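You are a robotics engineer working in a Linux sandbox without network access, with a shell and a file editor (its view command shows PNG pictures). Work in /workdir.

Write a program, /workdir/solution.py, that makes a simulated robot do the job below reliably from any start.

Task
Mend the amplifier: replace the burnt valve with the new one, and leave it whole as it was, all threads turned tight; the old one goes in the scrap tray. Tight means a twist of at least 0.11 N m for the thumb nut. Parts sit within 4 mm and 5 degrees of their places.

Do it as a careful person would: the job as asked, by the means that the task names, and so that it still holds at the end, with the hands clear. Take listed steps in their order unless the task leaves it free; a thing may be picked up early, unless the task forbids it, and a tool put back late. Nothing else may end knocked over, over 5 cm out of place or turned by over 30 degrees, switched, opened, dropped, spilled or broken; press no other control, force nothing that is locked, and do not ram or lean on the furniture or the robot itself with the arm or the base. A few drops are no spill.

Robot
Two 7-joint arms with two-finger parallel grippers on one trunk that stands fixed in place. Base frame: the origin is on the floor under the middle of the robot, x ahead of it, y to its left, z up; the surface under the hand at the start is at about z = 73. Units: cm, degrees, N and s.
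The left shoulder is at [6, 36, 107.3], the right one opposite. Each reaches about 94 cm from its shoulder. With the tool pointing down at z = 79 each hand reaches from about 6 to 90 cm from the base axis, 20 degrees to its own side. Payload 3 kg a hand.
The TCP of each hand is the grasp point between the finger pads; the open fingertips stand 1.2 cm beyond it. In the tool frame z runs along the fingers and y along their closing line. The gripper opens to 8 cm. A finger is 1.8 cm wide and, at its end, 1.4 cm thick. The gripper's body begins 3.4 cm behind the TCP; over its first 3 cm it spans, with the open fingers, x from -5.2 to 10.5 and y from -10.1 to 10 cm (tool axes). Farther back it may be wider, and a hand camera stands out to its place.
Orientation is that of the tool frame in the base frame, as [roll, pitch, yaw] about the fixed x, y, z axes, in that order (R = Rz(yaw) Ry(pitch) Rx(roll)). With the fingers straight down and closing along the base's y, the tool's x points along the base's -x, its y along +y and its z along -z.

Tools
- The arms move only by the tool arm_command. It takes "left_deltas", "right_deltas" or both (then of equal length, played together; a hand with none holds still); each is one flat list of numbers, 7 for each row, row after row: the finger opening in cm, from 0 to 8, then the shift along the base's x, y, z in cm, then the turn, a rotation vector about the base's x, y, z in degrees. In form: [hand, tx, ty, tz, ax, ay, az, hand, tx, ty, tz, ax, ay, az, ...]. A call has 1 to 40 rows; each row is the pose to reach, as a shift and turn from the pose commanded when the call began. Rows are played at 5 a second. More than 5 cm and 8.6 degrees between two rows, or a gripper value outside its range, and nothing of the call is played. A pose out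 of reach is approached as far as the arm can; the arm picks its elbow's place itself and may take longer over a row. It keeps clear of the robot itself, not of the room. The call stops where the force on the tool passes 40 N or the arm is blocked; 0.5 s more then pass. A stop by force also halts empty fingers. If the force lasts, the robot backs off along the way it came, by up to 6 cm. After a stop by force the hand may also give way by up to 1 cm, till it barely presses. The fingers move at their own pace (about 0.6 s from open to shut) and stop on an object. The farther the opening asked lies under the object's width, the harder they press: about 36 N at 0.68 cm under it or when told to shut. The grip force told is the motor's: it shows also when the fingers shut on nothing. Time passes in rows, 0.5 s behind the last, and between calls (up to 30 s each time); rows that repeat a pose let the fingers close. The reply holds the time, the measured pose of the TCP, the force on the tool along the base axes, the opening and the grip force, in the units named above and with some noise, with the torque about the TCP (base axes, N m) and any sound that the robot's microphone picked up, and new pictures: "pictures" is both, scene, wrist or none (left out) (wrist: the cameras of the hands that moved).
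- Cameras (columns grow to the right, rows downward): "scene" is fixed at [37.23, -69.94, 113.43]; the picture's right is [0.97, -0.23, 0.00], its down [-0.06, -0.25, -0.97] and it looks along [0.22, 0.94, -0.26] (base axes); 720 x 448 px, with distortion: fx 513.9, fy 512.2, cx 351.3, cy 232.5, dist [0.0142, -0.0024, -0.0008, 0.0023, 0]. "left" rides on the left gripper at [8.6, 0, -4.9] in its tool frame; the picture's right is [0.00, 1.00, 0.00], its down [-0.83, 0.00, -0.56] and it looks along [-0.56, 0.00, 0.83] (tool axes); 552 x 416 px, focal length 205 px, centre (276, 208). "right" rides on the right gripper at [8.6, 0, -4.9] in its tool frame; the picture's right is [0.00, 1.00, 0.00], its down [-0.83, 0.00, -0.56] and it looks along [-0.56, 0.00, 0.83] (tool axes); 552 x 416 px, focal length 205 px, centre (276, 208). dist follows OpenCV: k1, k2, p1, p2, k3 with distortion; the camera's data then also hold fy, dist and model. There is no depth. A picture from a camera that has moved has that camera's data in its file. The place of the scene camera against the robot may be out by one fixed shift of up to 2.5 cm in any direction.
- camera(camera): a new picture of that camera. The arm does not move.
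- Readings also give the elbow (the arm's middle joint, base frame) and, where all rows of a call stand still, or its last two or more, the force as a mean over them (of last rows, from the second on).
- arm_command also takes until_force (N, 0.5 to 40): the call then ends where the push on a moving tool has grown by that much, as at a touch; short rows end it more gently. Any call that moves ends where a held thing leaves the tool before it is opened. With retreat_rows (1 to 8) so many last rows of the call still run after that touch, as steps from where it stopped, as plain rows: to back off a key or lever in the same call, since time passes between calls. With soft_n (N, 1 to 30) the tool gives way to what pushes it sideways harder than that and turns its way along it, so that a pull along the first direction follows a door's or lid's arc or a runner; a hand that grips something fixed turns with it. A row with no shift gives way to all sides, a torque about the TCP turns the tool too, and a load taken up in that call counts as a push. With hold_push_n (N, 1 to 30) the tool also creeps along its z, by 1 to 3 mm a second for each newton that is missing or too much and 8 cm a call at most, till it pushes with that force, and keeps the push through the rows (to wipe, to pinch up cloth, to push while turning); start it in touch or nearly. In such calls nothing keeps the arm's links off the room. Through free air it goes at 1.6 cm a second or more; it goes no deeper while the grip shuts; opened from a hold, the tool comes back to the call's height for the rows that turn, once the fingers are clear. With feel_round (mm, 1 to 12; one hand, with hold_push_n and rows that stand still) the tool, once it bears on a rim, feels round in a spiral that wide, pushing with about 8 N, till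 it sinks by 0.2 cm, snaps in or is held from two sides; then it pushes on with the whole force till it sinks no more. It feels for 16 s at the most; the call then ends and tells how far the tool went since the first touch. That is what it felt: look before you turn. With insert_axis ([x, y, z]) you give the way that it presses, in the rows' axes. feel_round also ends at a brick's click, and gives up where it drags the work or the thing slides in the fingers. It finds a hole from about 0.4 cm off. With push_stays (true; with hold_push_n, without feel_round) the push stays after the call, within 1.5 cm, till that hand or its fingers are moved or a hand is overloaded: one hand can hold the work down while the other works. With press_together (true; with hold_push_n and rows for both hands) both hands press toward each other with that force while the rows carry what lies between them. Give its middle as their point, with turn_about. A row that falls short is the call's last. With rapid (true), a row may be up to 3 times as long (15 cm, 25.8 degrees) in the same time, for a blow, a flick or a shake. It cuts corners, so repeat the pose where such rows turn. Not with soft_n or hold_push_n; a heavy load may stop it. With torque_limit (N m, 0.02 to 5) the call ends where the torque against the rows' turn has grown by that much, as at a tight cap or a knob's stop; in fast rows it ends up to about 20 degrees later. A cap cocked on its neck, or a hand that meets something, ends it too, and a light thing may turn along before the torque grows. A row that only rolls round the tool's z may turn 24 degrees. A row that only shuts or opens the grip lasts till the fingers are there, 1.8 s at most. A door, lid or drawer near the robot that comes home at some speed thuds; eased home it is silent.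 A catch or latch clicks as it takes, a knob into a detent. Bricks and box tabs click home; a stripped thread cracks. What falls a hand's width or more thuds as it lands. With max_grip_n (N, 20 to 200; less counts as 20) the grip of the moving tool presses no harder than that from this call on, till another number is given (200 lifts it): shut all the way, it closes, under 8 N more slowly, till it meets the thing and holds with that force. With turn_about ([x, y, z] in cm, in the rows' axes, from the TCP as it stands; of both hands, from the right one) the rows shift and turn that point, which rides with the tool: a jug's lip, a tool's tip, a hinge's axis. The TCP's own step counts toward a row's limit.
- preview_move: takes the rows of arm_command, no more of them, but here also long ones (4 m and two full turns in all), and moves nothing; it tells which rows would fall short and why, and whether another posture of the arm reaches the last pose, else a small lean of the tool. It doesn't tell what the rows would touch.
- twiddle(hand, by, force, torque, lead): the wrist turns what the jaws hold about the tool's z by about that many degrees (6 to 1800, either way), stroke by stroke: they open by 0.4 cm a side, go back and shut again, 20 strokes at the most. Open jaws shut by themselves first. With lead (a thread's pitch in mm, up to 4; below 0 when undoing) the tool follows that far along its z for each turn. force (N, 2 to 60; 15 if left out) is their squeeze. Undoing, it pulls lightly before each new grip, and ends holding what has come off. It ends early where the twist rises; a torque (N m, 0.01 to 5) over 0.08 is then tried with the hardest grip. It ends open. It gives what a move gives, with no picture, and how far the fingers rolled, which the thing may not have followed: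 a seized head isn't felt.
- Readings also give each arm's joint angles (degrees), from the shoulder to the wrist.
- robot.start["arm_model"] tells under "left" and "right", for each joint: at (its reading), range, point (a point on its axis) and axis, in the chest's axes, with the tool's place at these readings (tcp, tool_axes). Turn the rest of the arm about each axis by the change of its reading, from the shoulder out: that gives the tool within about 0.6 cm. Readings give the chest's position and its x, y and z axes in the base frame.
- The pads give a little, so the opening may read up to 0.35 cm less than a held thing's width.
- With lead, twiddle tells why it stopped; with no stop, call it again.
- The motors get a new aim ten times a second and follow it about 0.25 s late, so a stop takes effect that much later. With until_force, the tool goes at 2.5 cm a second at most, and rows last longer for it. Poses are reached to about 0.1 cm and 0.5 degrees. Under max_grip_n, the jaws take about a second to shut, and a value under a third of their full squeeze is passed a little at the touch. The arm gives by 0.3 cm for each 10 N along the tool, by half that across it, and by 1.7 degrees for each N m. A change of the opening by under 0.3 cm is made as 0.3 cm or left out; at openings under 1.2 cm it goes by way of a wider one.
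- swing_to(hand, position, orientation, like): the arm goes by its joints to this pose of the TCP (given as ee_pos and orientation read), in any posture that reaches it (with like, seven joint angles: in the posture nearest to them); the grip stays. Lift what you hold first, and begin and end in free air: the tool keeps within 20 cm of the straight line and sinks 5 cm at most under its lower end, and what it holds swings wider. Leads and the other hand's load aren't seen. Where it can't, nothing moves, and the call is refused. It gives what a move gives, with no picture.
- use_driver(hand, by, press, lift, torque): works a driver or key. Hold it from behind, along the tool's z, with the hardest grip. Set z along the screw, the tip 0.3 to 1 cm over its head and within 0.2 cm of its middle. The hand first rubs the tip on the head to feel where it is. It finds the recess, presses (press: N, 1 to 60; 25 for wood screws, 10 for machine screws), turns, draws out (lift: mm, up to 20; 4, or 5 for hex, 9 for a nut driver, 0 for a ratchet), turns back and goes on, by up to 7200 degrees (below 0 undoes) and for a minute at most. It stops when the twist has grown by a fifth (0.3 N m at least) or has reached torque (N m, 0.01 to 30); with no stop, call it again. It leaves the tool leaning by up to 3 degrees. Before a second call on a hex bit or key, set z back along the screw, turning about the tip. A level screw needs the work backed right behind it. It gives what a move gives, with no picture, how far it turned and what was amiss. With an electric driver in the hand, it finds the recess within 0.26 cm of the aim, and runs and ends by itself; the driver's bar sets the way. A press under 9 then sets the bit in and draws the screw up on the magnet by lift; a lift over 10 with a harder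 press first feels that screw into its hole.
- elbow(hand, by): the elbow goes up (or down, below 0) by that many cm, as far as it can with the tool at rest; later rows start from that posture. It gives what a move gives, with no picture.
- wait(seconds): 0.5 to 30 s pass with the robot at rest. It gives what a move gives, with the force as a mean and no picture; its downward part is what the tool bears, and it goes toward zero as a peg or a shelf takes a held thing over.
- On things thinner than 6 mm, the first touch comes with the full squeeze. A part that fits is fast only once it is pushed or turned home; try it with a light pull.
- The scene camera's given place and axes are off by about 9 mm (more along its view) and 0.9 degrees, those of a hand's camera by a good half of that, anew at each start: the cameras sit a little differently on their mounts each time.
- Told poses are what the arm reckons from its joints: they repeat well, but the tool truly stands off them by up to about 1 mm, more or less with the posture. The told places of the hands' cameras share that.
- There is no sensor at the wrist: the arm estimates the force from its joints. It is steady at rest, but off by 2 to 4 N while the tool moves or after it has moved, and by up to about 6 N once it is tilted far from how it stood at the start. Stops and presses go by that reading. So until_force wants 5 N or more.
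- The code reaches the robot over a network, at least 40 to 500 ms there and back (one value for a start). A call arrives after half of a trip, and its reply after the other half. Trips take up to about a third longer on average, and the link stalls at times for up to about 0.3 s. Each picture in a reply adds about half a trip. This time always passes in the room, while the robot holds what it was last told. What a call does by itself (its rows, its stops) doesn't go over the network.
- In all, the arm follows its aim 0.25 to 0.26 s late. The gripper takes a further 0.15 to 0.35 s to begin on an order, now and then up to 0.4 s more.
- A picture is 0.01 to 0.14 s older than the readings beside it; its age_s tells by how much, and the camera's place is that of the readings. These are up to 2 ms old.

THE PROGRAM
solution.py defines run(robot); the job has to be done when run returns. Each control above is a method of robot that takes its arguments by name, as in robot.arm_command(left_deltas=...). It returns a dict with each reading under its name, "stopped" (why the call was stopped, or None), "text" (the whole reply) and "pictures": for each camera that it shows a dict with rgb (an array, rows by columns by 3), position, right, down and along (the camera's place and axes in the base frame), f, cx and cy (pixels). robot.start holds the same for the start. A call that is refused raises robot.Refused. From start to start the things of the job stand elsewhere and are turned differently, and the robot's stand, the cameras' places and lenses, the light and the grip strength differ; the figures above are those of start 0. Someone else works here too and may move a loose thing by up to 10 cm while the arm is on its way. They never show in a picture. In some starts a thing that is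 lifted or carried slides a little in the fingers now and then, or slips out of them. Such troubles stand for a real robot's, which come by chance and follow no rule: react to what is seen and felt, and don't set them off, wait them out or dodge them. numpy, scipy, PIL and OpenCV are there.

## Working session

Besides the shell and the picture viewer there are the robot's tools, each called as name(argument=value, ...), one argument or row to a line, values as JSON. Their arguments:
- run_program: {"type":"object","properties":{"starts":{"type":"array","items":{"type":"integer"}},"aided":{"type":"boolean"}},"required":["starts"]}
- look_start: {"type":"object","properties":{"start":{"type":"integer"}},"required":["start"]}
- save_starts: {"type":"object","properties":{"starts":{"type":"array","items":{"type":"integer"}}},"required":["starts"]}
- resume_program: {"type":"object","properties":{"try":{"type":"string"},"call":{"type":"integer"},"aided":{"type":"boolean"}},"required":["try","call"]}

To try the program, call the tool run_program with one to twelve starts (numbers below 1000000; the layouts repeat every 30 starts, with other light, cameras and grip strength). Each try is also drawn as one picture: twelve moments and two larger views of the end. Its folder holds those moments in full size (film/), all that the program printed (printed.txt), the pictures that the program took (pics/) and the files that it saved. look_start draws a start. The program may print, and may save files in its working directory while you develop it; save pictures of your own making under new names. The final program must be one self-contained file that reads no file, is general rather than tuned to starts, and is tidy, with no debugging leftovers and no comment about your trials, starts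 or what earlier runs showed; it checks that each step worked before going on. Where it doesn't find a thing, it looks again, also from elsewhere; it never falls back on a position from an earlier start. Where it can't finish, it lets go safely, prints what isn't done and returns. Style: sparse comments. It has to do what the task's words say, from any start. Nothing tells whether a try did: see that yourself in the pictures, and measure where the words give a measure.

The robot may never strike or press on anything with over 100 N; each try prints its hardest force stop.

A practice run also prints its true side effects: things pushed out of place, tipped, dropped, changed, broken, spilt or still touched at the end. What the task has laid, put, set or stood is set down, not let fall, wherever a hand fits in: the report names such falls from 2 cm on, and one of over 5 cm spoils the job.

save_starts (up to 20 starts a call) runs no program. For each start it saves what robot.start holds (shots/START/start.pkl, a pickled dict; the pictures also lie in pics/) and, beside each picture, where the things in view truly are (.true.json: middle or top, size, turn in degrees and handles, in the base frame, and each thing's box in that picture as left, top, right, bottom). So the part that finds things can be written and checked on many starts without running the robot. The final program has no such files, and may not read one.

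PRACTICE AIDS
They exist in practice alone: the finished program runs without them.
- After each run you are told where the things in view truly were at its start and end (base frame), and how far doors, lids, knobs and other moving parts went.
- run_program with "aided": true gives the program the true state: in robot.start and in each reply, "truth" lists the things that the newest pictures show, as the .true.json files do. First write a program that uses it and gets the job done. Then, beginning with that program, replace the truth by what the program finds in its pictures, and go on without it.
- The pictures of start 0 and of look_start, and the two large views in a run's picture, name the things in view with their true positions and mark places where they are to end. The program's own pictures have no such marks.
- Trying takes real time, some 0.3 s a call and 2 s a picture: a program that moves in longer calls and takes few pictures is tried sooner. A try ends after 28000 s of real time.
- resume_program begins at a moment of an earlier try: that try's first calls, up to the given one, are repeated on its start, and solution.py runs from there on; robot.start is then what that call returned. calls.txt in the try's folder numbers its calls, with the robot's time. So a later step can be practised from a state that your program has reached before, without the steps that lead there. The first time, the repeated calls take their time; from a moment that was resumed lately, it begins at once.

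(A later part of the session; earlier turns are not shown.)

```bash
cd /workdir && cat src/arm.py
```

```text
# The arms

class Arm:
    def __init__(self, robot, side):
        self.robot, self.side = robot, side
        self.sign = 1 if side == "left" else -1
        self.shoulder = np.array([6, 36 * self.sign])
        self.amp, self.load, self.sounds = None, None, ""
        picture = self.read(robot.start, anew=True)["pictures"][side]
        self.opening = min(self.gap, 8.0)
        self.mount = np.concatenate([camera_axes(picture) @ (picture["position"] - self.pos), np.zeros(3)])

    def read(self, reply, anew=False):
        self.pos = np.array(reply[self.side + "_ee_pos"], float)
        self.rot = Rotation.from_euler("xyz", reply[self.side + "_orientation"], degrees=True).as_matrix()
        self.gap, self.roll = reply[self.side + "_finger_gap"], reply[self.side + "_joint angles"][6]
        self.sounds += "".join(line for line in reply["text"].splitlines() if line.startswith("heard"))
        if anew:
            self.aim, self.aim_rot = self.pos, self.rot
        return reply

    @property
    def pose(self):
        return frame(self.pos, self.rot)

    def bearing(self, pos):
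        return heading(pos[:2] - self.shoulder)

    def facing(self, pos, roll):
        """The upright hand whose last joint stands at about this angle."""
        return upright(self.bearing(pos) + self.sign * roll)

    def strain(self, pos, rot):
        """How awkward a pose is: about 1 where the arm no longer reaches it."""
        roll = wrap(self.sign * (heading(rot[:, 1]) - 90 - self.bearing(pos)) + 45) - 45
        reach = apart(pos - 20 * rot[:, 2], self.shoulder)
        return (0.1 * max(0, roll - 100, -170 - roll) + 0.001 * abs(roll + 30)
                + 0.2 * max(0, reach - 76) + 0.02 * max(0, 42 - reach))

    def ranked(self, grasps, pose_of, obstacles, tried=()):
        """The grasps in order of their ease and of the room they leave; those tried in vain come later."""
        def cost(grasp):
            pose = pose_of(grasp)
            room = clearance(obstacles, carry(pose, hand(grasp.opening)))
            failures = sum(not differ(pose, other, 0.9, 15) for other in tried)
            return grasp.cost + self.strain(*split(pose)) + 1.5 * (room < 0.1) - min(room, 0.7) + 0.6 * failures
        return sorted(grasps, key=cost)

    def deltas(self, poses):
        rows = []
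        for opening, pos, rot in poses:
            turn = Rotation.from_matrix(rot @ self.aim_rot.T).as_rotvec(degrees=True)
            rows += [float(x) for x in (opening, *(pos - self.aim), *turn)]
        return {self.side + "_deltas": rows}

    def reaches(self, pos, rot):
        rows = self.path(level(pos, ABOVE), rot, 4.0)[::-2][::-1] + [(self.opening, pos, rot)]
        return "every row is in reach" in self.robot.preview_move(**self.deltas(rows))["text"]

    def play(self, poses, **options):
        reply = self.robot.arm_command(**self.deltas(poses), pictures="none", **options)
        self.opening, self.aim, self.aim_rot = poses[-1]
        self.read(reply, anew=bool(reply["stopped"]) or "hold_push_n" in options)
        if self.load and (self.gap < self.load.grasp.width - 0.6 or "left the" in (reply["stopped"] or "")):
            part, self.load = self.load.part, None
            part.near = self.pos
            raise Setback(f"the {part.name} slipped out of the fingers")
        return reply

    def path(self, pos, rot, step):
        """Rows to a pose, rolling the way that keeps the wrist within its range."""
        rel = self.aim_rot.T @ rot
        quat = Rotation.from_matrix(rel).as_quat()
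        roll = np.degrees(2 * np.arctan2(quat[2], quat[3]))
        wrist = self.roll - self.sign * (self.bearing(pos) - self.bearing(self.pos))
        roll = min(roll + 360.0 * np.arange(-2, 3), key=lambda r: abs(wrist - self.sign * r + 45) + 0.1 * abs(r))
        swing = Rotation.from_matrix(rel @ spin(UP, -roll)).as_rotvec()
        shift, tilt = pos - self.aim, np.degrees(norm(swing))
        per_row = 20 if tilt < 0.01 and norm(shift) < 0.001 else 8
        n = max(1, int(np.ceil(max(norm(shift) / step, np.hypot(tilt, roll) / per_row))))
        return [(self.opening, self.aim + shift * t,
                 self.aim_rot @ Rotation.from_rotvec(swing * t).as_matrix() @ spin(UP, roll * t))
                for t in np.arange(1, n + 1) / n]

    def move(self, pos, rot=None, step=None, **options):
        """Go straight to a pose; tells whether something stopped it."""
        step = step or (2.5 if self.load else 4.0)
        rows = self.path(np.array(pos, float), self.aim_rot if rot is None else rot, step)
        rows.append(rows[-1])
        return any(self.play(rows[k:k + 40], **options)["stopped"] for k in range(0, len(rows), 40))

    def go(self, pos, rot=None, step=None):
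        """A move through free air, which has to arrive."""
        rot = self.aim_rot if rot is None else rot
        for slack in ((0.4, 1.6), (0.8, 4)):
            if self.move(pos, rot, step):
                break
            if not differ(self.pose, frame(pos, rot), *slack):
                return
            self.aim, self.aim_rot = self.pos, self.rot
        raise Setback(f"the {self.side} hand did not get where it was sent")

    def rise(self):
        """Up till the hand and its load clear everything on the bench."""
        z = ABOVE
        if self.load:
            z = max(z, 91.8 - self.load.lowest(self.aim_rot))
        if self.aim[2] < z - 0.2:
            self.go(level(self.aim, z), step=2.0 if self.load else 3.0)
        return z

    def travel(self, pos, rot, opening=None):
        over = max(self.rise(), pos[2])
        if opening and not self.load:
            self.opening = opening
        self.go(level(pos, over), rot)
        if pos[2] < over:
            self.go(pos)

    def hover(self, place):
        """Bring the camera over a place, as far as the arm reaches."""
        out = level(place + 5 * X, 0) - level(self.shoulder, 0)
        self.travel(level(self.shoulder, 97) + out * np.clip(norm(out), 40, 75) / norm(out), upright(0), 8.0)

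    def trim(self):
        """Take out the sideways error that a move has left."""
        error = level(self.aim - self.pos, 0)
        if norm(error) > 0.05:
            self.go(self.aim + error)

    def touch(self, z, force=7.0, step=0.25):
        """Sink to z or to the first touch; gives the height of the touch, or None."""
        return self.pos[2] if self.move(level(self.aim, z), step=step, until_force=force) else None

    def reach_down(self, z):
        touched = self.touch(z, step=0.45)
        if touched is not None and touched > z + 0.25:
            raise Setback("the fingers met something on their way down")

    def grip(self, load):
        self.play([(max(0.0, load.grasp.width - 1.3), self.aim, self.aim_rot)] * 3)
        if not -0.3 < self.gap - load.grasp.width < 0.3 + load.grasp.askew:
            self.release(load.grasp.opening)
            raise Setback(f"the fingers did not get hold of the {load.part.name}")
        self.load = load

    def release(self, opening):
        self.load = None
        self.play([(opening, self.aim, self.aim_rot)] * 2)

    def peel_off(self):
        """Let go of a standing valve with a little twist, since its glass may cling to a pad."""
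        self.release(4.3)
        self.play([(4.3, self.aim, self.aim_rot @ spin(UP, roll)) for roll in (6, 12, 12, 0, -12, -12, 0, 0)])

    def strokes(self, count, way, axis):
        """Turn a nut off (way 1) or on (way -1) in wide wrist strokes that follow its thread."""
        rolls = np.linspace(-130, 100, 11)[::way * self.sign]
        heights = np.clip(self.aim[2] + way * 0.051 * np.linspace(0, count, 10 * count + 1), 90.3, 90.82)
        for k in range(count):
            zs = heights[10 * k:10 * k + 11]
            rows = [(1.1 if way > 0 else 1.45, level(axis, z), self.facing(axis, q)) for z, q in zip(zs, rolls)]
            rows.append(rows[-1])
            if k < count - 1:
                rows += [(2.8, level(axis, zs[-1]), self.facing(axis, q)) for q in (*rolls[::-1], rolls[0])]
            if self.play(rows)["stopped"]:
                raise Setback("the hand was stopped while turning a nut")

    def stroke_start(self, way, axis):
        return self.facing(axis, -130 if way * self.sign > 0 else 100)

    def look(self):
        return View(self.robot.camera(camera=self.side)["pictures"][self.side], self.pos, self.mount)

    def rest(self):
        pos = np.array([45, 46.0 * self.sign, 108])
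        if norm(self.aim - pos) < 1:
            return
        try:
            self.travel(pos, upright(0), 8.0)
        except Setback:
            self.read(self.robot.swing_to(hand=self.side, position=list(pos), orientation=[180, 0, 180],
                                          like=[10, 0, 0, 110, 0, 70, 10]), anew=True)
```

```bash
cd /workdir && head -c 29000 src/job.py
```

```text
# The job

TRIES = 7
LOOKOUTS = ((-14, -10), (-14, 14), (4, -24), (4, 24), (-10, -42), (-10, 44), (16, -10), (16, 12))
MEETING = np.array([45, 0, 102.0])
BASE_GRIP, SIDEWAYS = MEETING - 4.4 * UP, spin(X, 90) @ upright(90)
PROBES = np.vstack([np.zeros(3), circle(0.25, 0, n=4), circle(0.5, 0, n=8)])


class Job:
    def __init__(self, robot):
        self.robot = robot
        self.left, self.right = Arm(robot, "left"), Arm(robot, "right")
        self.nuts = [Part("thumb nut", ANY_NUT, NUT_BODY, self.left if y > 0 else self.right, (x, y, 0, PLATE),
                          (-16, 6 + 1.2 * y + x)) for x, y, _ in sorted(STUDS, key=lambda stud: -stud[1])]
        self.cage = Part("valve cage", CAGE, CAGE_BODY, self.left, (0, 0, -90, 79.2), (-1, 29), (-90,))
        self.damper = Part("valve damper", DAMPER, DAMPER_BODY, self.left, (0, -1.7, -90, 86.5), (-16, 30), (0, -90))
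        self.burnt = Part("burnt valve", BURNT, VALVE_BODY, self.right, parking=(-17, -14))
        self.valve = Part("new valve", VALVE, VALVE_BODY, self.right, parking=(-17, -14))
        self.tray = Part("scrap tray", TRAY, None, self.right, parking=(6, -20))
        self.burnt.fitted, self.socket, self.decoys = True, None, []

    def steps(self):
        return [("find the amplifier with the left hand", self.calibrate, self.left),
                ("find the amplifier with the right hand", self.calibrate, self.right),
                *[("take a thumb nut off", self.take_off, nut) for nut in self.nuts[::-1]],
                ("take the cage off", self.take_off, self.cage),
                ("take the damper off", self.take_off, self.damper),
                ("put the burnt valve in the scrap tray", self.scrap, self.burnt),
                ("plug the new valve in", self.plug_in, self.valve),
                ("put the damper back", self.put_back, self.damper),
                ("put the cage back", self.put_back, self.cage),
                *[("turn a thumb nut tight", self.screw_on, nut) for nut in self.nuts]]

    def attempt(self, step, *what):
        for tried in range(TRIES):
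            try:
                if tried:
                    self.settle()
                step(*what)
                return True
            except (Setback, self.robot.Refused) as trouble:
                print(f"Setback: {trouble}")
        return False

    def settle(self):
        """Let things come to rest, and get both hands empty and clear."""
        reply = self.robot.wait(seconds=3)
        for arm in (self.left, self.right):
            arm.read(reply, anew=True)
            if not arm.load:
                arm.release(min(8.0, max(arm.opening, arm.gap + 1.0)))
            arm.rise()
        for arm in (self.right, self.left):
            if arm.load:
                self.put_aside(arm)

    def finish(self):
        self.settle()
        self.left.rest()
        self.right.rest()

    def other(self, arm):
        return self.right if arm is self.left else self.left

    def use(self, arm):
        self.other(arm).rest()
        return arm

    # Finding things

    def rough_amp(self, arm):
        for y in (9, -8, 26):
            self.use(arm).travel(np.array([52, y, 110.0]), upright(0), 8.0)
            place, alike = search(arm.look(), WHOLE_AMP, [62, 5, 0], 35, 0.8, np.arange(-24, 25, 4.0))
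            if alike > 0.65:
                return place
        raise Setback("the amplifier is not to be seen")

    def calibrate(self, arm):
        """Work out the amplifier's place and the camera's mounting from the nuts, seen from several sides."""
        amp = self.rough_amp(arm)
        middle = amp.at(0, 6 * arm.sign, 98)
        poses = [(amp.at(-14, y * arm.sign, 106), upright(0)) for y in (26, 10)]
        sights = []
        for pos, rot in poses + [(middle, arm.facing(middle, roll)) for roll in (95, 20, -55, -130)]:
            self.use(arm).travel(pos, rot, 8.0)
            view = arm.look()
            sights += [(view, stud, pixel) for stud in STUDS
                       if (pixel := nut_pixel(view, amp.at(*stud[:2], 90.2))) is not None]

        def misses(n):
            out = [0.6 * (n[:6] - arm.mount), [5 * (n[9] - 90.2)]]
            for view, stud, pixel in sights:
                view.remount(n[:6])
                out.append(view.project(Place(n[6:8], n[8]).at(*stud[:2], n[9])) - pixel)
            return np.concatenate(out)

        solved = least_squares(misses, [*arm.mount, *amp.xy, amp.yaw, 90.2], loss="soft_l1", f_scale=0.4)
        if len(sights) < 9 or np.median(np.abs(solved.fun[7:])) > 0.5:
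            raise Setback("the thumb nuts were not seen well enough")
        arm.mount, arm.amp = solved.x[:6], Place(solved.x[6:8], solved.x[8])

    def check_amp(self, arm):
        """Look whether the amplifier has moved, and follow it; gives the view."""
        amp = arm.amp
        self.use(arm).travel(amp.at(0, 0, 97), upright(amp.yaw), 8.0)
        view = arm.look()
        marks = stud_marks(self.nuts, self.cage.fitted)
        place, alike = search(view, marks, amp.at(), 1.0, 0.15, amp.yaw + np.arange(-3, 3.1))
        if alike < 0.45:
            rough, _ = search(view, CAGED_AMP if self.cage.fitted else OPEN_AMP, amp.at(), 13, 0.6,
                              amp.yaw + np.arange(-45, 46, 3.0))
            place, alike = search(view, marks, rough.at(), 2.0, 0.15, rough.yaw + np.arange(-6, 6.1))
        if alike < 0.35:
            raise Setback("the amplifier's studs are not to be seen")
        if differ(amp.pose(), place.pose(), 0.3, 1.5):
            for each in (self.left, self.right):
                each.amp = Place.of(place.pose() @ inv(amp.pose()) @ each.amp.pose())
            return self.check_amp(arm)
        return view

    def blocks(self, arm, part):
        """The tall things that the hand has to clear while it handles a part."""
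        amp = arm.amp
        blocks = [Block(amp, (-5.7, 10.8), (-12.6, 12.6), CHASSIS), Block(amp, (-7.5, -5), (-12.6, 12.6), 77.6),
                  Block(amp, (-4, 4), (-10, 10), PLATE), Block(amp, (4, 10.8), (-10, 10), 88),
                  Block(amp, (22, 60), (-200, 200), 95)]
        blocks += [Block(Place(amp.at(*nut.seat[:2])), (-half, half), (-half, half), 90.2)
                   for nut in self.nuts for half in [1.0 if nut.fitted else 0.3]]
        if self.cage.fitted:
            blocks.append(Block(amp, (-0.6, 0.6), (-4.5, 4.5), 91.9))
        elif part is not self.cage and self.cage.berth:
            blocks.append(Block(self.cage.berth, (-10, 10), (-4, 4), 85.7))
        return blocks

    def spot(self, arm, view, part, centre, radius):
        """The best sighting of a part on any of the surfaces it may rest on, or None."""
        taken = self.decoys + [nut.near for nut in self.nuts if nut is not part and nut.near is not None]

        def on(floor):
            def allowed(centres):
                x, y, _ = arm.amp.local(centres).T
                on_plate, on_amp = (abs(x) < 4) & (abs(y) < 10), (abs(x - 2.55) < 8.3) & (abs(y) < 12.6)
                ok = ~on_amp & (x < 21) if floor == BENCH else on_plate if floor == PLATE else on_amp
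                for pos in taken if part in self.nuts else ():
                    ok &= norm(centres - pos, axis=1) > 1.6
                return ok
            return allowed

        floors = [BENCH] + ([part.seat[3]] if part.seat else []) + [CHASSIS] * (part in self.nuts)
        for floor in floors[::-1] if part.fitted else floors:
            if seen := part.spot(view, centre, radius, floor, on(floor)):
                return seen
        return None

    def find(self, part):
        """Look round till a part is seen from above; gives the arm that is there, its view and the sighting."""
        amp = part.arm.amp
        first = amp.at(*part.seat[:2]) if part.fitted else amp.at(*part.parking) if part.near is None else part.near
        for place in [first] + sorted((amp.at(*xy) for xy in LOOKOUTS), key=lambda place: apart(place, first)):
            for _ in range(3):
                arm = min((part.arm, self.other(part.arm)),
                          key=lambda arm: max(apart(place, arm.shoulder), 77) if part is not self.tray else 0)
                self.use(arm).hover(place)
                view = arm.look()
                seen = self.spot(arm, view, part, place, 2.5) or self.spot(arm, view, part, place, 24)
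                if not seen:
                    break
                if apart(seen.pos, place) < 6:
                    part.near, part.yaw = seen.pos, seen.place.yaw
                    return arm, view, seen
                place = seen.pos
        self.decoys = []
        raise Setback(f"the {part.name} is not to be found")

    # Picking up and laying down

    def inspect(self, arm, view, rough, obstacles):
        """Look at a nut from two more sides to tell which way up it rests."""
        def above(grasp):
            return frame(8 * UP) @ rough.hand_pose(grasp)

        self.decoys.append(rough.pos)
        views, sides = [view], arm.ranked(NUT.grasps, above, obstacles)
        second = next(side for side in sides if differ(side.pose, sides[0].pose, 1, 55))
        for side in (second, sides[0]):
            arm.travel(*split(above(side)), side.opening)
            views.append(arm.look())
        seen = resting_nut(views, rough)
        if seen.share < 0.5:
            raise Setback("what looked like a thumb nut is not one, or has moved")
        self.decoys.pop()
        return seen

    def pick(self, part):
        """Take a part from where it rests, in the best grasp there is room for; gives the arm that holds it."""
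        arm, view, seen = self.find(part)
        obstacles = [] if part.seat and seen.floor == part.seat[3] and part not in self.nuts else self.blocks(arm, part)
        if seen.floor == BENCH:
            tray = TRAY.spot(view, seen.pos, 14)
            obstacles += [Clutter(view, [carry(seen.pose, part.body)])] + (tray_walls(tray.place) if tray else [])
        if part in self.nuts:
            seen = self.inspect(arm, view, seen, obstacles)
        grasps = arm.ranked(seen.look.grasps, seen.hand_pose, obstacles, part.tried)
        grasp = next((grasp for grasp in grasps[:8] if arm.reaches(*split(seen.hand_pose(grasp)))), grasps[0])
        part.tried.append(seen.hand_pose(grasp))
        for height in (7.0, 3.5):
            pos, rot = split(seen.hand_pose(grasp))
            if height > 5:
                arm.travel(pos + height * UP, rot, grasp.opening)
            else:
                arm.go(pos + height * UP, rot, 2.0)
            closer = seen.again(arm.look())
            if not closer:
                raise Setback(f"the {part.name} is no longer where it was seen")
            seen = closer if height > 5 else seen
        arm.trim()
        arm.reach_down(pos[2])
        arm.grip(Load(part, seen.look, grasp))
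        part.fitted, part.tried = False, []
        if seen.floor == BENCH:
            part.berth = seen.place
        arm.go(arm.aim + 2.5 * UP, step=0.7)
        arm.rise()
        return arm

    def fetch(self, part):
        """Get a part into its own arm's fingers the way it is fitted, laying it out anew where that is needed."""
        for _ in range(TRIES):
            arm = self.pick(part)
            if arm is part.arm and arm.load.grasp.handy:
                return arm
            self.put_aside(arm)
        raise Setback(f"the {part.name} could not be laid out for a good grasp")

    def check_hold(self, arm):
        """Look whether the load has slid in the fingers, and follow it; tells whether it has."""
        load = arm.load
        seen = load.look.held(arm.look(), arm.pose @ load.pose) if load.look.slack else None
        slid = seen is not None and differ(seen, arm.pose @ load.pose, *load.look.slack)
        if slid:
            load.pose = inv(arm.pose) @ seen
        return slid

    def free_place(self, arm, load):
        """The bare stretch of bench nearest to a part's parking place where the hand can lay it."""
        part = load.part
        for xy in (part.parking, *LOOKOUTS[:4]):
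            wish = arm.amp.at(*xy, BENCH)
            self.use(arm).hover(wish)
            obstacles = self.blocks(arm, part) + [Clutter(arm.look())]
            span = np.arange(-15, 15.1, 1.5)
            options = [(0.05 * apart(centre, wish) + 0.02 * k, Place(centre, yaw))
                       for centre in wish + grid(span, span, [0]) for k, yaw in enumerate(part.yaws)
                       if centre[0] > 39 and apart(centre, part.arm.shoulder) < 72]
            best = None
            for cost, place in sorted(options, key=lambda option: option[0]):
                if best and cost > best[0]:
                    break
                pose = load.laid_at(place)
                pos, rot = load.hand_for(pose)
                cost += arm.strain(pos, rot) + part.arm.strain(place.at(), upright(place.yaw))
                footprint = carry(pose, part.body) * [1, 1, 0] + BENCH * UP
                if (cost < (best or [1.8])[0] and clearance(obstacles, footprint) > 2.8
                        and clearance(obstacles, carry(frame(pos, rot), HAND)) > 0.6 and arm.reaches(pos, rot)):
                    best = cost, place
            if best:
                return best[1]
        raise Setback(f"there is no room to lay the {part.name} down")

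    def put_aside(self, arm):
        part = arm.load.part
        if arm is self.left and arm.load.look is STANDING_VALVE:
            arm = self.pass_to_right()
        self.check_hold(arm)
        load = arm.load
        if part is not self.cage:
            part.berth = self.free_place(arm, load)
        pos, rot = load.hand_for(load.laid_at(part.berth))
        self.use(arm).travel(pos + 4.5 * UP, rot)
        touched = arm.touch(pos[2] - 0.8, step=0.4)
        if touched is not None and touched > pos[2] + 1.2:
            arm.rise()
            if part is self.cage:
                part.berth = Place(part.berth.at(-3, -2), part.berth.yaw)
            raise Setback(f"the {part.name} met something on its way down")
        arm.release(load.grasp.opening)
        part.near, part.yaw = part.berth.at(z=BENCH + 1), part.berth.yaw
        arm.go(arm.aim + 4 * UP, step=1.2)

    # Stripping and rebuilding

    def take_off(self, part):
        arm = part.arm
        if part.fitted:
            self.check_amp(arm)
        if part is self.cage and not part.berth:
            part.berth = self.free_place(arm, Load(part, CAGE))
        self.put_aside(self.unscrew(part) if part.fitted and part in self.nuts else self.pick(part))

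    def unscrew(self, nut):
        arm = nut.arm
        axis = arm.amp.at(*nut.seat[:2])
        arm.travel(level(axis, ABOVE), arm.stroke_start(1, axis), 2.8)
        if not NUT.spot(arm.look(), axis, 0.7, PLATE):
            nut.fitted, nut.near = False, axis
            raise Setback("a thumb nut is not on its stud")
        arm.go(level(axis, 92), step=1.5)
        arm.trim()
        arm.reach_down(90.3)
        arm.strokes(11, 1, axis)
        arm.grip(Load(nut, NUT))
        if arm.touch(arm.aim[2] + 1.5, 8.0, 0.3) is not None:
            arm.release(2.8)
            raise Setback("a thumb nut is still on its thread")
        nut.fitted = False
        return arm

    def put_back(self, part):
        """Lower the damper or the cage on to its seat, probing round where it stands on something."""
        if not part.fitted:
            self.check_amp(part.arm)
        arm = self.fetch(part)
        x, y, yaw, floor = part.seat
        home = Sighting(arm.load.look, Place(arm.amp.at(x, y), arm.amp.yaw + yaw), floor, 1)
        pos, rot = arm.load.hand_for(home.pose)
        arm.travel(level(pos, arm.rise()), rot)
        self.check_hold(arm)
        pos, rot = arm.load.hand_for(home.pose)
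        arm.go(level(pos, arm.aim[2]), rot)
        arm.trim()
        for offset in PROBES:
            arm.go(level(pos + offset, arm.aim[2]))
            touched = arm.touch(pos[2] - 0.7, step=0.4)
            if touched is None or touched < pos[2] + 0.3:
                break
            arm.go(level(arm.aim, touched + 0.7))
        if touched is None or touched > pos[2] + 0.3:
            raise Setback(f"the {part.name} did not find its seat")
        arm.release(arm.load.grasp.opening)
        part.fitted, part.yaw = True, home.place.yaw
        arm.go(arm.aim + 7 * UP, step=1.5)
        seen = home.again(arm.look())
        if not seen or differ(seen.pose, home.pose, 0.35, 3.5):
            raise Setback(f"the {part.name} does not sit in its place")

    def screw_on(self, nut):
        arm = nut.arm
        self.check_amp(arm)
        axis = arm.amp.at(*nut.seat[:2])
        if nut.fitted:
            arm.travel(level(axis, 92), arm.stroke_start(-1, axis), 2.8)
            arm.reach_down(90.72)
        else:
            self.set_on_stud(self.fetch(nut), axis)
        arm.strokes(11, -1, axis)
        arm.release(2.8)
        arm.go(level(axis, 90.3), arm.facing(axis, -15))
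        reply = arm.read(self.robot.twiddle(hand=arm.side, by=400, force=60, torque=0.17, lead=0.8), anew=True)
        arm.release(2.8)
        arm.go(level(axis, 92.4), step=1.5)
        arm.release(0.0)
        touched = arm.touch(90.9, step=0.2)
        arm.rise()
        if touched is None or touched < 91.25:
            nut.fitted = False
            raise Setback("a thumb nut is not on its stud")
        if touched > 91.65:
            self.take_off(nut)
            raise Setback("a thumb nut has not run down its stud")
        if "stopped:" not in reply["text"].partition("fingers rolled")[2]:
            raise Setback("a thumb nut does not feel tight")

    def set_on_stud(self, arm, axis):
        nut = arm.load.part
        arm.travel(level(axis, 94), arm.stroke_start(-1, axis))
        if self.check_hold(arm):
            raise Setback("a thumb nut has slid in the fingers")
        arm.go(level(axis, 92), step=1.0)
        arm.trim()
        touched = arm.touch(90.45, step=0.15)
        if touched is not None and touched > 91.05:
            arm.play([(arm.opening, arm.aim, arm.aim_rot)] * 3, hold_push_n=8, feel_round=5)
            touched = arm.pos[2]
        if touched is None or touched > 91.05:
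            raise Setback("a thumb nut did not find its stud")
        arm.release(2.8)
        nut.fitted, nut.near = True, level(axis, PLATE + 1)
        arm.go(level(axis, 90.72))

    # The valves

    def pass_to_right(self):
        """Hand a valve from the left hand, which holds it from above, to the right, which takes its base."""
        top, side = self.left, self.right
        part = top.load.part
        self.use(top).travel(MEETING, upright(0))
        side.opening = 5.0
        side.go(BASE_GRIP - 12 * Y, SIDEWAYS)
        try:
            side.go(BASE_GRIP - 5 * Y, step=2.0)
            if side.move(BASE_GRIP, step=0.5, until_force=8):
                raise Setback(f"the right hand met the {part.name} too early")
            side.grip(Load(part, part.look))
            top.peel_off()
            top.go(MEETING + 7 * UP, step=1.5)
            top.rest()
        finally:
            self.part_hands()
        return side

    def pass_to_left(self):
        top, side = self.left, self.right
        side.travel(BASE_GRIP - 12 * Y, upright(90))
        side.go(BASE_GRIP - 6 * Y, SIDEWAYS)
        side.go(BASE_GRIP)
        try:
            top.travel(MEETING + 7 * UP, upright(0), 4.6)
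            top.go(MEETING + 3.8 * UP)
            top.reach_down(MEETING[2])
            top.grip(Load(side.load.part, STANDING_VALVE))
            side.release(4.6)
        finally:
            if not top.load:
                top.go(MEETING + 7 * UP, step=1.5)
                top.rest()
            self.part_hands()
        side.rest()

    def part_hands(self):
        self.right.go(BASE_GRIP - 9 * Y, step=1.5)
        self.right.go(BASE_GRIP - 28 * Y, upright(90))

    def unplug(self, burnt):
        arm = self.left
        view = self.check_amp(arm)
        caps = {y: view.sample(view.rgb.mean(2), view.project(arm.amp.at(0, y, 87.5) + VALVE_CAP)) for y in SOCKETS}
        milky = [y for y, cap in caps.items() if np.ptp(np.percentile(cap, (10, 90))) < 0.3 * np.median(cap)]
        if self.socket is None:
            if len(milky) != 1:
                raise Setback("the burnt valve cannot be told from the sound one")
            self.socket = milky[0]
        arm.travel(arm.amp.at(0, self.socket, 90), upright(arm.amp.yaw - 90), 4.4)
        arm.trim()
        arm.reach_down(85.55)
        arm.grip(Load(burnt, STANDING_VALVE))
        if arm.move(level(arm.aim, 88), step=0.3):
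            arm.release(4.4)
            raise Setback("the burnt valve does not come out")
        burnt.fitted = False
        arm.rise()

    def scrap(self, burnt):
        if burnt.fitted:
            self.unplug(burnt)
            self.pass_to_right()
        elif self.scrapped():
            return
        else:
            self.fetch(burnt)
        arm, _, tray = self.find(self.tray)
        obstacles, opening = tray_walls(tray.place) + self.blocks(arm, burnt), arm.load.grasp.width + 0.8

        def laid(way):
            flip, skew, roll, dx, dy, lift = way
            return tray.place.pose(75 + lift) @ frame([dx, dy, 0], spin(UP, flip + skew) @ spin(X, roll) @ LYING)

        def merit(way):
            pos, rot = arm.load.hand_for(laid(way))
            room = clearance(obstacles, carry(frame(pos, rot), hand(opening)))
            return min(room, 0.6) - np.abs(way) @ [0, 0.004, 0.008, 0.05, 0.02, 0.2] - arm.strain(pos, rot)

        pose = laid(max(product((0, 180), (0, -10, 10), (0, -10, 10), (0, -1, 1), (0, -0.5, 0.5), (0, 0.6, 1.2)), key=merit))
        pos, rot = arm.load.hand_for(pose)
        arm.travel(pos + 4.5 * UP, rot)
        if not tray.again(arm.look().cut_off(carry(arm.pose @ arm.load.pose, burnt.body))):
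            raise Setback("the scrap tray is no longer where it was seen")
        touched = arm.touch(pos[2] - 0.3, step=0.3)
        if touched is not None and touched > pos[2] + 1.0:
            raise Setback("the burnt valve met the tray's rim")
        arm.release(opening)
        burnt.near = pose[:3, 3]
        arm.go(pos + 5 * UP, step=1.2)
        if not self.scrapped():
            raise Setback("the burnt valve is not seen in the tray")

    def scrapped(self):
        _, view, tray = self.find(self.tray)
        yaws = tray.place.yaw + np.add.outer((0, 180), np.arange(-40, 41, 10)).ravel()
        return search(view, BURNT.marks[:2], level(tray.pos, 75), 2, 0.5, yaws)[1] > 0.68

    def plug_in(self, valve):
        arm = self.left
        self.check_amp(arm)
        axis, rot = arm.amp.at(0, self.socket), upright(arm.amp.yaw - 90)
        if not valve.fitted:
            self.fetch(valve)
            self.pass_to_left()
            arm.travel(level(axis, 89), rot)
            arm.trim()
            self.find_socket(arm, axis)
            arm.release(4.4)
            valve.fitted = True
            arm.go(level(axis, arm.aim[2]))
        else:
            arm.travel(level(axis, 90), rot, 4.4)
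        arm.reach_down(85.7)
        try:
            arm.grip(Load(valve, STANDING_VALVE))
        except Setback:
            valve.fitted, valve.near = False, axis
            raise
        self.press_home(arm, axis)

    def press_home(self, arm, axis):
        """Push the held valve down till it snaps in, let go, and feel where its top stands."""
        load, arm.load, arm.sounds = arm.load, None, ""
        for force in (25, 36):
            if "snap" not in arm.sounds:
                arm.move(level(arm.aim, 83.7), step=0.15, until_force=force)
                arm.go(level(arm.aim, 85.6))
        arm.peel_off()
        arm.go(level(axis, 91), step=1.5)
        arm.release(0.0)
        if arm.gap > 2:
            arm.load, load.part.fitted = load, False
            raise Setback("the new valve came out again with the fingers")
        top = arm.touch(88.2, step=0.2)
        if top is not None and "snap" not in arm.sounds.rpartition("pop")[2]:
            arm.move(level(axis, 87), step=0.15, until_force=36)
        arm.go(level(axis, 91))
        if top is None or top > 89 and "snap" not in arm.sounds.rpartition("pop")[2]:
            raise Setback("the new valve has not snapped home")

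    def find_socket(self, arm, axis):
        """Probe with the held valve till its spigot drops into the socket."""
        heights = []
        for offset in PROBES:
            arm.go(level(axis + offset, arm.aim[2]))
            heights.append(arm.touch(85.0))
            if heights[-1] is None:
                raise Setback("the new valve did not meet its socket")
            if heights[-1] < max(86.2, max(heights) - 0.6):
                return
            arm.go(level(arm.aim, heights[-1] + 1.4))
            if heights[-1] > heights[0] + 0.6:
                arm.go(level(axis, arm.aim[2]))
                arm.touch(85.0)
                return
        raise Setback("the new valve did not find its socket")


def run(robot):
    job = Job(robot)
    steps = job.steps()
    while steps and job.attempt(*steps[0][1:]):
        del steps[0]
    clear = job.attempt(job.finish)
    undone = [name for name, *_ in steps] + ["get the hands empty and clear"] * (not clear)
    print("Not done: " + "; ".join(undone) if undone else "The amplifier is mended.")
```

```bash
cd /workdir && cat src/dev.py ev.py data.py rs.py lg.py; cat t29.py; ls; ls runs | tail -30
```

```text
# ---- development logging ----
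import json, time, traceback, builtins, pickle, sys
LOG = open('log.txt', 'w'); META = open('meta.jsonl', 'w')
class D: t = 0.0; n = 0; truth = []; calls = 0; job = None; pv = 0; step = -1
def log(*a): builtins.print(f'{D.t:6.0f} c{D.calls}', *a, file=LOG, flush=True)
def print(*a): log('PRINT', *a); builtins.print(f'{D.t:.0f}', *a)
def r1(x, k=2): return np.round(np.array(x, float), k).tolist()
def tru(name, p):
    name = {'new valve': 'valve'}.get(name, name)
    T = [t for t in D.truth if t['name'] == name and 'centre' in t]
    return min(T, key=lambda t: norm(np.array(t['centre']) - p)) if T else None
class Spy:
    def __init__(s, robot):
        s.r = robot; s.start = dict(robot.start); s.Refused = robot.Refused
        if 'STATES' in globals():
            P = dict(rgb=np.zeros((8, 8, 3), np.uint8), position=np.zeros(3), right=X, down=Y, along=UP); s.start['pictures'] = dict(left=P, right=P)
    def __getattr__(s, name):
        def call(**k):
            D.calls += 1
            try: r = getattr(s.r, name)(**k)
            except s.Refused as e: log('REFUSED', name, str(e)[:200]); raise
            D.t = r.get('time_s', D.t)
            side = k.get('hand') or ('left' if 'left_deltas' in k else 'right')
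            heard = [l for l in r['text'].split('\n') if l.startswith('heard')]
            if heard: log('  ', heard)
            if r.get('stopped'): log('   stop', side, r.get(side + '_ee_pos'), r['stopped'][r['stopped'].find(':') + 2:][:70].replace('the force on the tool changed by as much as was asked; the commanded p', 'touch'))
            if name == 'twiddle': log('   twiddle', r['text'][r['text'].find('fingers rolled'):].replace('\n', '; ')[:150], r[side + '_ee_pos'])
            if name == 'preview_move' and (D.pv < 2 or 'every row' not in r['text']): D.pv += 1; log('   preview', r['text'][:400].replace('\n', '; '), sorted(r) if D.pv == 1 else '')
            if name in ('swing_to',): log('   ', name, k)
            if name == 'camera':
                D.n += 1; D.truth = r.get('truth', [])
                A = getattr(D.job, k['camera'], None)
                if A:
                    f = sys._getframe(1); tag = []
                    while f and len(tag) < 3:
                        if f.f_code.co_name not in ('look', 'w', 'call'): tag.append(f.f_code.co_name)
                        f = f.f_back
                    builtins.print(json.dumps(dict(n=D.n, call=D.calls, tag='<'.join(tag), side=A.side, pos=A.pos.tolist(), rot=A.rot.tolist(), gap=A.gap, mount=A.mount.tolist(),
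                        amp=A.amp and [*A.amp.xy, A.amp.yaw], load=A.load and A.load.part.name, lpose=A.load and A.load.pose.tolist(), fitted=[p.fitted for p in D.job.nuts + [D.job.cage]], truth=D.truth)), file=META, flush=True)
            return r
        return call
def wrap_fn(cls, name, after=None, before=None):
    old = getattr(cls, name)
    def w(self, *a, **k):
        try: before and before(self, *a, **k)
        except Exception as e: log('LOGBUG', name, repr(e))
        out = old(self, *a, **k)
        try: after and after(self, out, *a, **k)
        except Exception as e: log('LOGBUG', name, repr(e))
        return out
    setattr(cls, name, w)
def lname(look): return next((k for k, v in globals().items() if v is look), '?')
def said(name, seen):
    if not seen: return 'none'
    t = tru(name, seen.pos)
    s = f'{lname(seen.look)} {r1(seen.pos)} yaw {seen.place.yaw:.1f} share {seen.share:.2f}'
    return s + (f" | err {r1(seen.pos[:2] - t['centre'][:2])} z {t['centre'][2]} yaw {t['yaw']} tilt {t['tilt']}" if t else '')
NAMES = dict(CAGE='valve cage', DAMPER='valve damper', TRAY='scrap tray', VALVE='valve', BURNT='burnt valve')
def parts(j): return j.nuts + [j.cage, j.damper, j.burnt, j.valve, j.tray]
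def pl(p): return p and [*map(float, p.xy), p.yaw]
def state(j):
    S = dict(call=D.calls, t=D.t, step=D.step, socket=j.socket, arms=[[A.mount.tolist(), pl(A.amp), A.opening] for A in (j.left, j.right)],
             parts=[[p.fitted, None if p.near is None else list(map(float, p.near)), pl(p.berth), float(p.yaw)] for p in parts(j)])
    with open('state.jsonl', 'a') as f: f.write(json.dumps(S) + '\n')
def restore(j, S):
    P = lambda x: x and Place(x, x[2])
    j.socket = S['socket']; D.step = S['step'] - 1
    for A, (m, a, o) in zip((j.left, j.right), S['arms']): A.mount, A.amp, A.opening = np.array(m), P(a), o
    for p, (f, n, b, y) in zip(parts(j), S['parts']): p.fitted, p.near, p.berth, p.yaw = f, n and np.array(n), P(b), y
    steps = j.steps()[S['step']:]; j.steps = lambda: steps
def at_step(j, step, *w):
    D.step += 1; log('STEP', D.step, *[getattr(x, 'name', getattr(x, 'side', '')) for x in w]); state(j)
wrap_fn(Job, 'attempt', before=at_step)
wrap_fn(Job, 'settle', after=lambda j, o: state(j))
wrap_fn(Job, 'calibrate', after=lambda j, o, A: log('  mount', r1(A.mount), 'amp', r1([*A.amp.xy, A.amp.yaw]), (tru('valve cage', 0) or {}).get('centre')))
wrap_fn(Job, 'find', after=lambda j, o, p: log(f'  #{D.n} find', o[0].side, said(p.name, o[2])))
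wrap_fn(Job, 'inspect', after=lambda j, o, *a: log(f'  #{D.n} inspect', [L is o.look for L in RESTING_NUTS].index(True), said('thumb nut', o)))
wrap_fn(Job, 'free_place', after=lambda j, o, A, l: log(f'  #{D.n} berth', r1(o.xy, 1), o.yaw))
wrap_fn(Sighting, 'again', after=lambda s, o, v: log(f'  #{D.n} again', said(NAMES.get(lname(s.look), 'thumb nut'), o)))
def after_hold(j, o, A):
    l = A.load
    if not l or not l.look.slack: return
    t = tru(l.part.name, A.pos)
    ang = lambda P: round(float(np.degrees(np.arctan2(P[0, 2], -P[2, 2]))), 1)
    log(f'  #{D.n} hold', 'SLID' if o else '', 'pose', r1(l.pose[:3, 3]), ang(l.pose), 'now', D.held is not None and (r1((inv(A.pose) @ D.held)[:3, 3]), ang(inv(A.pose) @ D.held)),
        *(['| true', r1(A.rot.T @ (t['centre'] - A.pos)), 'tilt', t['tilt']] if t else []))
wrap_fn(Look, 'held', after=lambda s, o, v, p: setattr(D, 'held', o))
wrap_fn(Job, 'check_hold', after=after_hold)
def after_move(A, o, *a, **k):
    if not o and differ(A.pose, frame(A.aim, A.aim_rot), 0.3, 1.2): log('   resid', A.side, r1(A.pos - A.aim), r1(Rotation.from_matrix(A.rot @ A.aim_rot.T).as_rotvec(degrees=True), 1), r1(A.aim, 0), 'q7', A.roll)
wrap_fn(Arm, 'move', after=after_move)
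wrap_fn(Arm, 'touch', after=lambda A, o, *a, **k: o is None and sys._getframe(2).f_code.co_name not in ('reach_down', 'unscrew') and log('   no touch', r1(A.pos)))
wrap_fn(Arm, 'release', before=lambda A, o: sys._getframe(2).f_code.co_name == 'grip' and log('  bad grip', A.gap))
wrap_fn(Arm, 'grip', after=lambda A, o, l: log('  grip', A.side, l.part.name, A.gap, r1(A.pos), 'handy' if l.grasp.handy else (r1(l.grasp.pose[:3, 3], 1), l.grasp.tip)))
_search = search
def search(view, marks, *a, **k):
    out = _search(view, marks, *a, **k)
    f = sys._getframe(1).f_code.co_name
    if f in ('check_amp', 'rough_amp'): log(f'  #{D.n}', f, r1(out[0].xy - a[0][:2]), round(out[0].yaw, 1), 'alike', round(out[1], 2))
    return out
_run = run
def run(robot):
    init = Job.__init__
    def new(self, r):
        D.job = self; init(self, r)
        if 'STATES' in globals():
            S = STATES[min(STATES, key=lambda t: abs(t - r.start['time_s']))]; D.calls = S['call']; D.t = r.start['time_s']; restore(self, S)
    Job.__init__ = new
    try: (globals().get('experiment') or _run)(Spy(robot))
    except Exception: log(traceback.format_exc()); builtins.print(traceback.format_exc()[-150:])
    log('END', 'cpu', round(time.process_time()))
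import runpy,sys,time
from data import *
from mont import mont
G={}
exec(''.join(open(f'src/{f}.py').read() for f in ('core','room','see','things','arm','job')),G)
globals().update({k:v for k,v in G.items() if not k.startswith('__')})
def tr(m,name): return [t for t in m['truth'] if t['name']==name]
def view_of(m):
    P=pic(m); mt=np.array(m['mount']) if 'mount' in m else np.load(f"{m['run']}/mount_{m['side']}.npy")
    if norm(mt[:3])<4: mt=mt+np.r_[camera_axes(P)@(np.array(P['position'])-m['pos']),0,0,0]
    return View(P,np.array(m['pos']),mt)
def draw(view,parts,centre,w=60,size=280,col=(0,0,255)):
    u=view.project(np.array(centre,float)); s=size/w
    im=cv2.warpAffine(view.picture['rgb'][...,::-1],np.array([[s,0,size/2-s*u[0]],[0,s,size/2-s*u[1]]]),(size,size),flags=cv2.INTER_CUBIC)
    for p in parts:
        h=cv2.convexHull(np.float32((view.project(p)-u)*s+size/2)); cv2.polylines(im,[np.int32(h*16)],True,col,1,cv2.LINE_AA,4)
    return im
import json,glob,numpy as np,cv2,os
def load(run):
    metas=[json.loads(l) for l in open(f'{run}/meta.jsonl')]
    files=[f for f in sorted(glob.glob(f'{run}/pics/*.png'),key=lambda f:int(os.path.basename(f).split('_')[0])) if not os.path.basename(f).startswith('000') and 'scene' not in f]
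    for m,f in zip(metas,files):
        assert m['side'] in f,(m,f)
        m['file']=f; m['run']=run
    return metas
def pic(m):
    P=json.load(open(m['file'].replace('.png','.json'))); P['rgb']=cv2.imread(m['file'])[...,::-1].copy(); return P
def show(run,ns,out='v/a.png',cols=3,scale=1.0):
    from mont import mont
    M={m['n']:m for m in load(run)}
    mont([M[n]['file'] for n in ns],out,cols,scale,[f"{n} {M[n]['tag']}" for n in ns])
if __name__=='__main__':
    import sys
    show('runs/'+sys.argv[1],[int(x) for x in sys.argv[4:]],cols=int(sys.argv[2]),scale=float(sys.argv[3]))
# python3 rs.py RUN:CALL [RUN:CALL ...] [extra.py] -> builds dev solution resuming from the logged state(s); picked by sim time
import sys,json,os,re
out={}; extra=''
for a in sys.argv[1:]:
    if a.endswith('.py'): extra=open(a).read(); continue
    run,call=a.split(':')
    S=[s for s in map(json.loads,open(f'runs/{run}/state.jsonl')) if s['call']==int(call)][-1]
    t=S.get('t') or float([l for l in open(f'runs/{run}/log.txt') if f' c{call} STEP' in l][0].split()[0])
    out[t]=S
open('v/state.py','w').write('\nSTATES = '+repr(out)+'\n'+extra)
os.system('./b.sh dev v/state.py')
# python3 lg.py RUN -> notable lines of each start's log
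import sys,glob,re
for d in sorted(glob.glob(f'runs/{sys.argv[1]}_start*'),key=lambda d:int(d.split('start')[1])):
    L=open(d+'/log.txt').read().splitlines(); print('==',d[5:])
    step=''
    for l in L:
        if 'STEP' in l: step=l.split('STEP')[1].split()[0]
        k=any(w in l for w in ('PRINT','SLID','REFUSED','Traceback','Error','crack','bad grip','LOGBUG','swing_to','END','thud')) and 'preview' not in l or ('inspect' in l and 'inspect 0' not in l) or ('stop' in l and 'touch' not in l and 'twist' not in l and 'sank' not in l and 'left the' not in l)
        if k: print(f'[{step}]',re.sub(r'\s+',' ',l)[:170])
from ev import *
import glob
ims=[]
for run,n in (('028_start8',36),('028_start8',67),('028_start8',83),('028_start7',36),('028_start7',66),('028_start4',36)):
    M={m['n']:m for m in load('runs/'+run)}; m=M[n]; v=view_of(m)
    t=tr(m,'valve cage')[0]; P=Place(t['centre'],t['yaw']).pose(t['foot_top_z'][1]-3.0)
    im=v.picture['rgb'][...,::-1].copy()
    cv2.polylines(im,[np.int32(cv2.convexHull(np.float32(v.project(carry(P,corners(10,4,0)))))*16)],True,(0,0,255),1,cv2.LINE_AA,4)
    ims.append(im)
cv2.imwrite('v/a.png',np.vstack([np.hstack(ims[:3]),np.hstack(ims[3:])]))
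__pycache__
b.sh
base.py
crop.py
data.py
e.py
e1.py
e10.py
e2.py
e3.py
e4.py
e5.py
e6.py
e7.py
e8.py
e9.py
e9h.py
ev.py
lg.py
mk.sh
mont.py
pics
rs.py
runs
shots
solution.py
src
start0
sub.py
t1.py
t10.py
t11.py
t12.py
t13.py
t14.py
t15.py
t16.py
t17.py
t18.py
t19.py
t2.py
t20.py
t21.py
t22.py
t23.py
t24.py
t25.py
t26.py
t27.py
t28.py
t29.py
t3.py
t4.py
t5.py
t6.py
t7.py
t8.py
t9.py
tbl.py
tbl2.py
v
x1.py
018_start19
019_start0
020_start0
021_start0
022_start1
022_start10
022_start19
022_start25
022_start27
022_start3
023_start1
023_start10
023_start19
023_start25
023_start27
023_start3
024_start19
025_start19
026_start19
027_start25
028_start11
028_start12
028_start13
028_start2
028_start4
028_start5
028_start6
028_start7
028_start8
028_start9
```

```bash
cd /workdir && python3 t29.py && grep -h " hold" runs/028_start*/log.txt | cut -c1-170 | grep -v "\[0.0, 0.0, 0.55\|0.54\]" | head -70
```

```text
   458 c173   #36 hold  pose [0.0, 0.0, 2.5] 0.0 now ([-0.01, 0.05, 2.57], 0.3) | true [-0.04, -0.02, 5.87] tilt 0
   492 c195   #41 hold  pose [0.0, 0.0, -0.1] 0.0 now ([0.0, 0.0, -0.1], -0.1) | true [0.0, 0.0, 0.6] tilt 0
   735 c322   #60 hold  pose [0.0, 0.0, -0.1] 0.0 now ([0.01, 0.01, -0.05], 0.4) | true [0.04, 0.02, 0.66] tilt 0
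   783 c355   #66 hold  pose [0.0, 0.0, 2.5] 0.0 now ([0.01, 0.05, 2.54], -0.0) | true [-0.02, 0.0, 5.83] tilt 0
   460 c175   #36 hold  pose [0.0, 0.0, 2.5] 0.0 now ([-0.17, 0.02, 2.52], -0.2) | true [-0.04, -0.03, 5.88] tilt 0
   493 c197   #41 hold  pose [0.0, 0.0, -0.1] 0.0 now ([-0.07, 0.04, -0.16], 0.4) | true [-0.06, 0.03, 0.6] tilt 0
   779 c346   #64 hold  pose [0.0, 0.0, -0.1] 0.0 now ([0.04, 0.05, -0.19], 0.7) | true [0.12, 0.01, 0.55] tilt 0
   818 c371   #70 hold  pose [0.0, 0.0, 2.5] 0.0 now ([-0.16, 0.01, 2.5], -0.5) | true [0.01, -0.05, 5.87] tilt 0
   455 c172   #36 hold  pose [0.0, 0.0, 2.5] 0.0 now ([-0.17, -0.01, 2.57], -0.0) | true [-0.03, -0.06, 5.86] tilt 0
   487 c193   #41 hold  pose [0.0, 0.0, -0.1] 0.0 now ([-0.04, 0.01, -0.08], 0.2) | true [-0.01, 0.02, 0.64] tilt 0
   755 c334   #63 hold SLID pose [0.44, -0.0, -0.08] 0.1 now ([0.44, -0.0, -0.08], 0.1) | true [0.5, -0.04, 0.62] tilt 0
   793 c357   #69 hold  pose [0.0, 0.0, 2.5] 0.0 now ([-0.1, -0.01, 2.53], -0.2) | true [0.01, -0.03, 5.87] tilt 0
   470 c173   #36 hold SLID pose [-0.24, -0.0, 2.6] -0.4 now ([-0.24, -0.0, 2.6], -0.4) | true [-0.01, -0.12, 5.91] tilt 0
   504 c195   #41 hold  pose [0.0, 0.0, -0.1] 0.0 now ([0.02, 0.02, -0.12], 0.1) | true [0.02, -0.13, 0.55] tilt 0
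   708 c298   #56 hold  pose [0.0, 0.0, -0.1] 0.0 now ([-0.05, 0.03, -0.01], 0.3) | true [0.02, -0.06, 0.72] tilt 0
   552 c230   #47 hold  pose [0.0, 0.0, 2.5] 0.0 now ([-0.21, -0.02, 2.58], 0.1) | true [-0.05, -0.02, 5.94] tilt 0
   585 c251   #52 hold  pose [0.0, 0.0, -0.1] 0.0 now ([0.01, 0.0, -0.11], 0.4) | true [0.11, 0.01, 0.55] tilt 0
   784 c354   #67 hold SLID pose [0.24, 0.01, -0.08] 0.1 now ([0.24, 0.01, -0.08], 0.1) | true [0.34, 0.02, 0.64] tilt 0
   851 c399 PRINT Setback: the fingers did not get hold of the valve cage
   914 c443 PRINT Setback: the fingers did not get hold of the valve cage
   444 c173   #36 hold  pose [0.0, 0.0, 2.5] 0.0 now ([-0.04, 0.03, 2.54], -0.1) | true [-0.03, -0.01, 5.88] tilt 0
   722 c336   #64 hold  pose [0.0, 0.0, -0.1] 0.0 now ([0.06, 0.03, -0.07], -0.2) | true [0.15, -0.02, 0.59] tilt 0
   757 c360   #70 hold  pose [0.0, 0.0, 2.5] 0.0 now ([-0.05, 0.04, 2.49], 0.3) | true [-0.06, 0.03, 5.87] tilt 0
   489 c171   #36 hold SLID pose [-0.53, -0.07, 2.52] -0.4 now ([-0.53, -0.07, 2.52], -0.4) | true [-0.11, -0.02, 5.9] tilt 0
   526 c193   #41 hold  pose [0.0, 0.0, -0.1] 0.0 now ([-0.05, 0.04, -0.15], 0.4) | true [-0.01, -0.0, 0.62] tilt 0
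   791 c320   #60 hold  pose [0.0, 0.0, -0.1] 0.0 now ([0.04, 0.04, -0.12], 0.5) | true [0.12, -0.0, 0.66] tilt 0
   834 c345   #66 hold SLID pose [-0.25, 0.01, 2.49] -0.2 now ([-0.25, 0.01, 2.49], -0.2) | true [-0.03, -0.08, 5.93] tilt 0
   493 c173   #36 hold SLID pose [-0.33, 0.01, 2.73] 0.7 now ([-0.33, 0.01, 2.73], 0.7) | true [-0.33, 0.04, 6.03] tilt 1
   533 c196   #41 hold  pose [0.0, 0.0, -0.1] 0.0 now ([-0.05, 0.01, -0.12], 0.5) | true [-0.0, 0.03, 0.69] tilt 0
   749 c296   #55 hold  pose [0.0, 0.0, -0.1] 0.0 now ([-0.06, 0.02, -0.03], 0.2) | true [0.01, 0.05, 0.68] tilt 0
   821 c338   #67 hold SLID pose [3.84, 0.81, 2.09] -0.2 now ([3.84, 0.81, 2.09], -0.2) | true [-0.0, 0.01, 5.9] tilt 0
   886 c382   #68 hold SLID pose [2.65, 0.59, 1.83] -0.5 now ([2.65, 0.59, 1.83], -0.5) | true [0.09, -0.82, 5.85] tilt 14
   907 c390   #69 hold SLID pose [1.44, -0.02, 2.19] -0.6 now ([1.44, -0.02, 2.19], -0.6) | true [0.13, -1.43, 5.77] tilt 17
   923 c398   #70 hold SLID pose [0.47, -0.31, 2.39] -0.9 now ([0.47, -0.31, 2.39], -0.9) | true [0.09, -1.53, 5.72] tilt 13
   988 c435   #79 hold SLID pose [-2.19, 0.13, 1.75] -2.1 now ([-2.19, 0.13, 1.75], -2.1) | true [-2.21, 0.38, 5.11] tilt 4
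  1030 c456   #83 hold SLID pose [3.93, -0.8, 1.79] -0.1 now ([3.93, -0.8, 1.79], -0.1) | true [0.07, 0.01, 5.85] tilt 0
  1095 c500   #84 hold SLID pose [4.68, -0.63, 2.2] -0.9 now ([4.68, -0.63, 2.2], -0.9) | true [0.15, 0.43, 6.02] tilt 18
  1116 c508   #85 hold SLID pose [0.98, -0.22, 2.41] -0.9 now ([0.98, -0.22, 2.41], -0.9) | true [0.13, 0.49, 5.98] tilt 19
   521 c202   #43 hold SLID pose [-0.26, 0.01, 2.55] -0.2 now ([-0.26, 0.01, 2.55], -0.2) | true [-0.04, -0.01, 5.92] tilt 0
   558 c224   #48 hold  pose [0.0, 0.0, -0.1] 0.0 now ([-0.03, 0.03, -0.15], 0.1) | true [0.03, -0.0, 0.62] tilt 0
   769 c325   #62 hold  pose [0.0, 0.0, -0.1] 0.0 now ([-0.02, 0.04, -0.1], 0.6) | true [0.1, 0.03, 0.61] tilt 0
   838 c367   #72 hold SLID pose [-0.31, 0.01, 2.54] -0.3 now ([-0.31, 0.01, 2.54], -0.3) | true [-0.08, -0.01, 5.89] tilt 0
```

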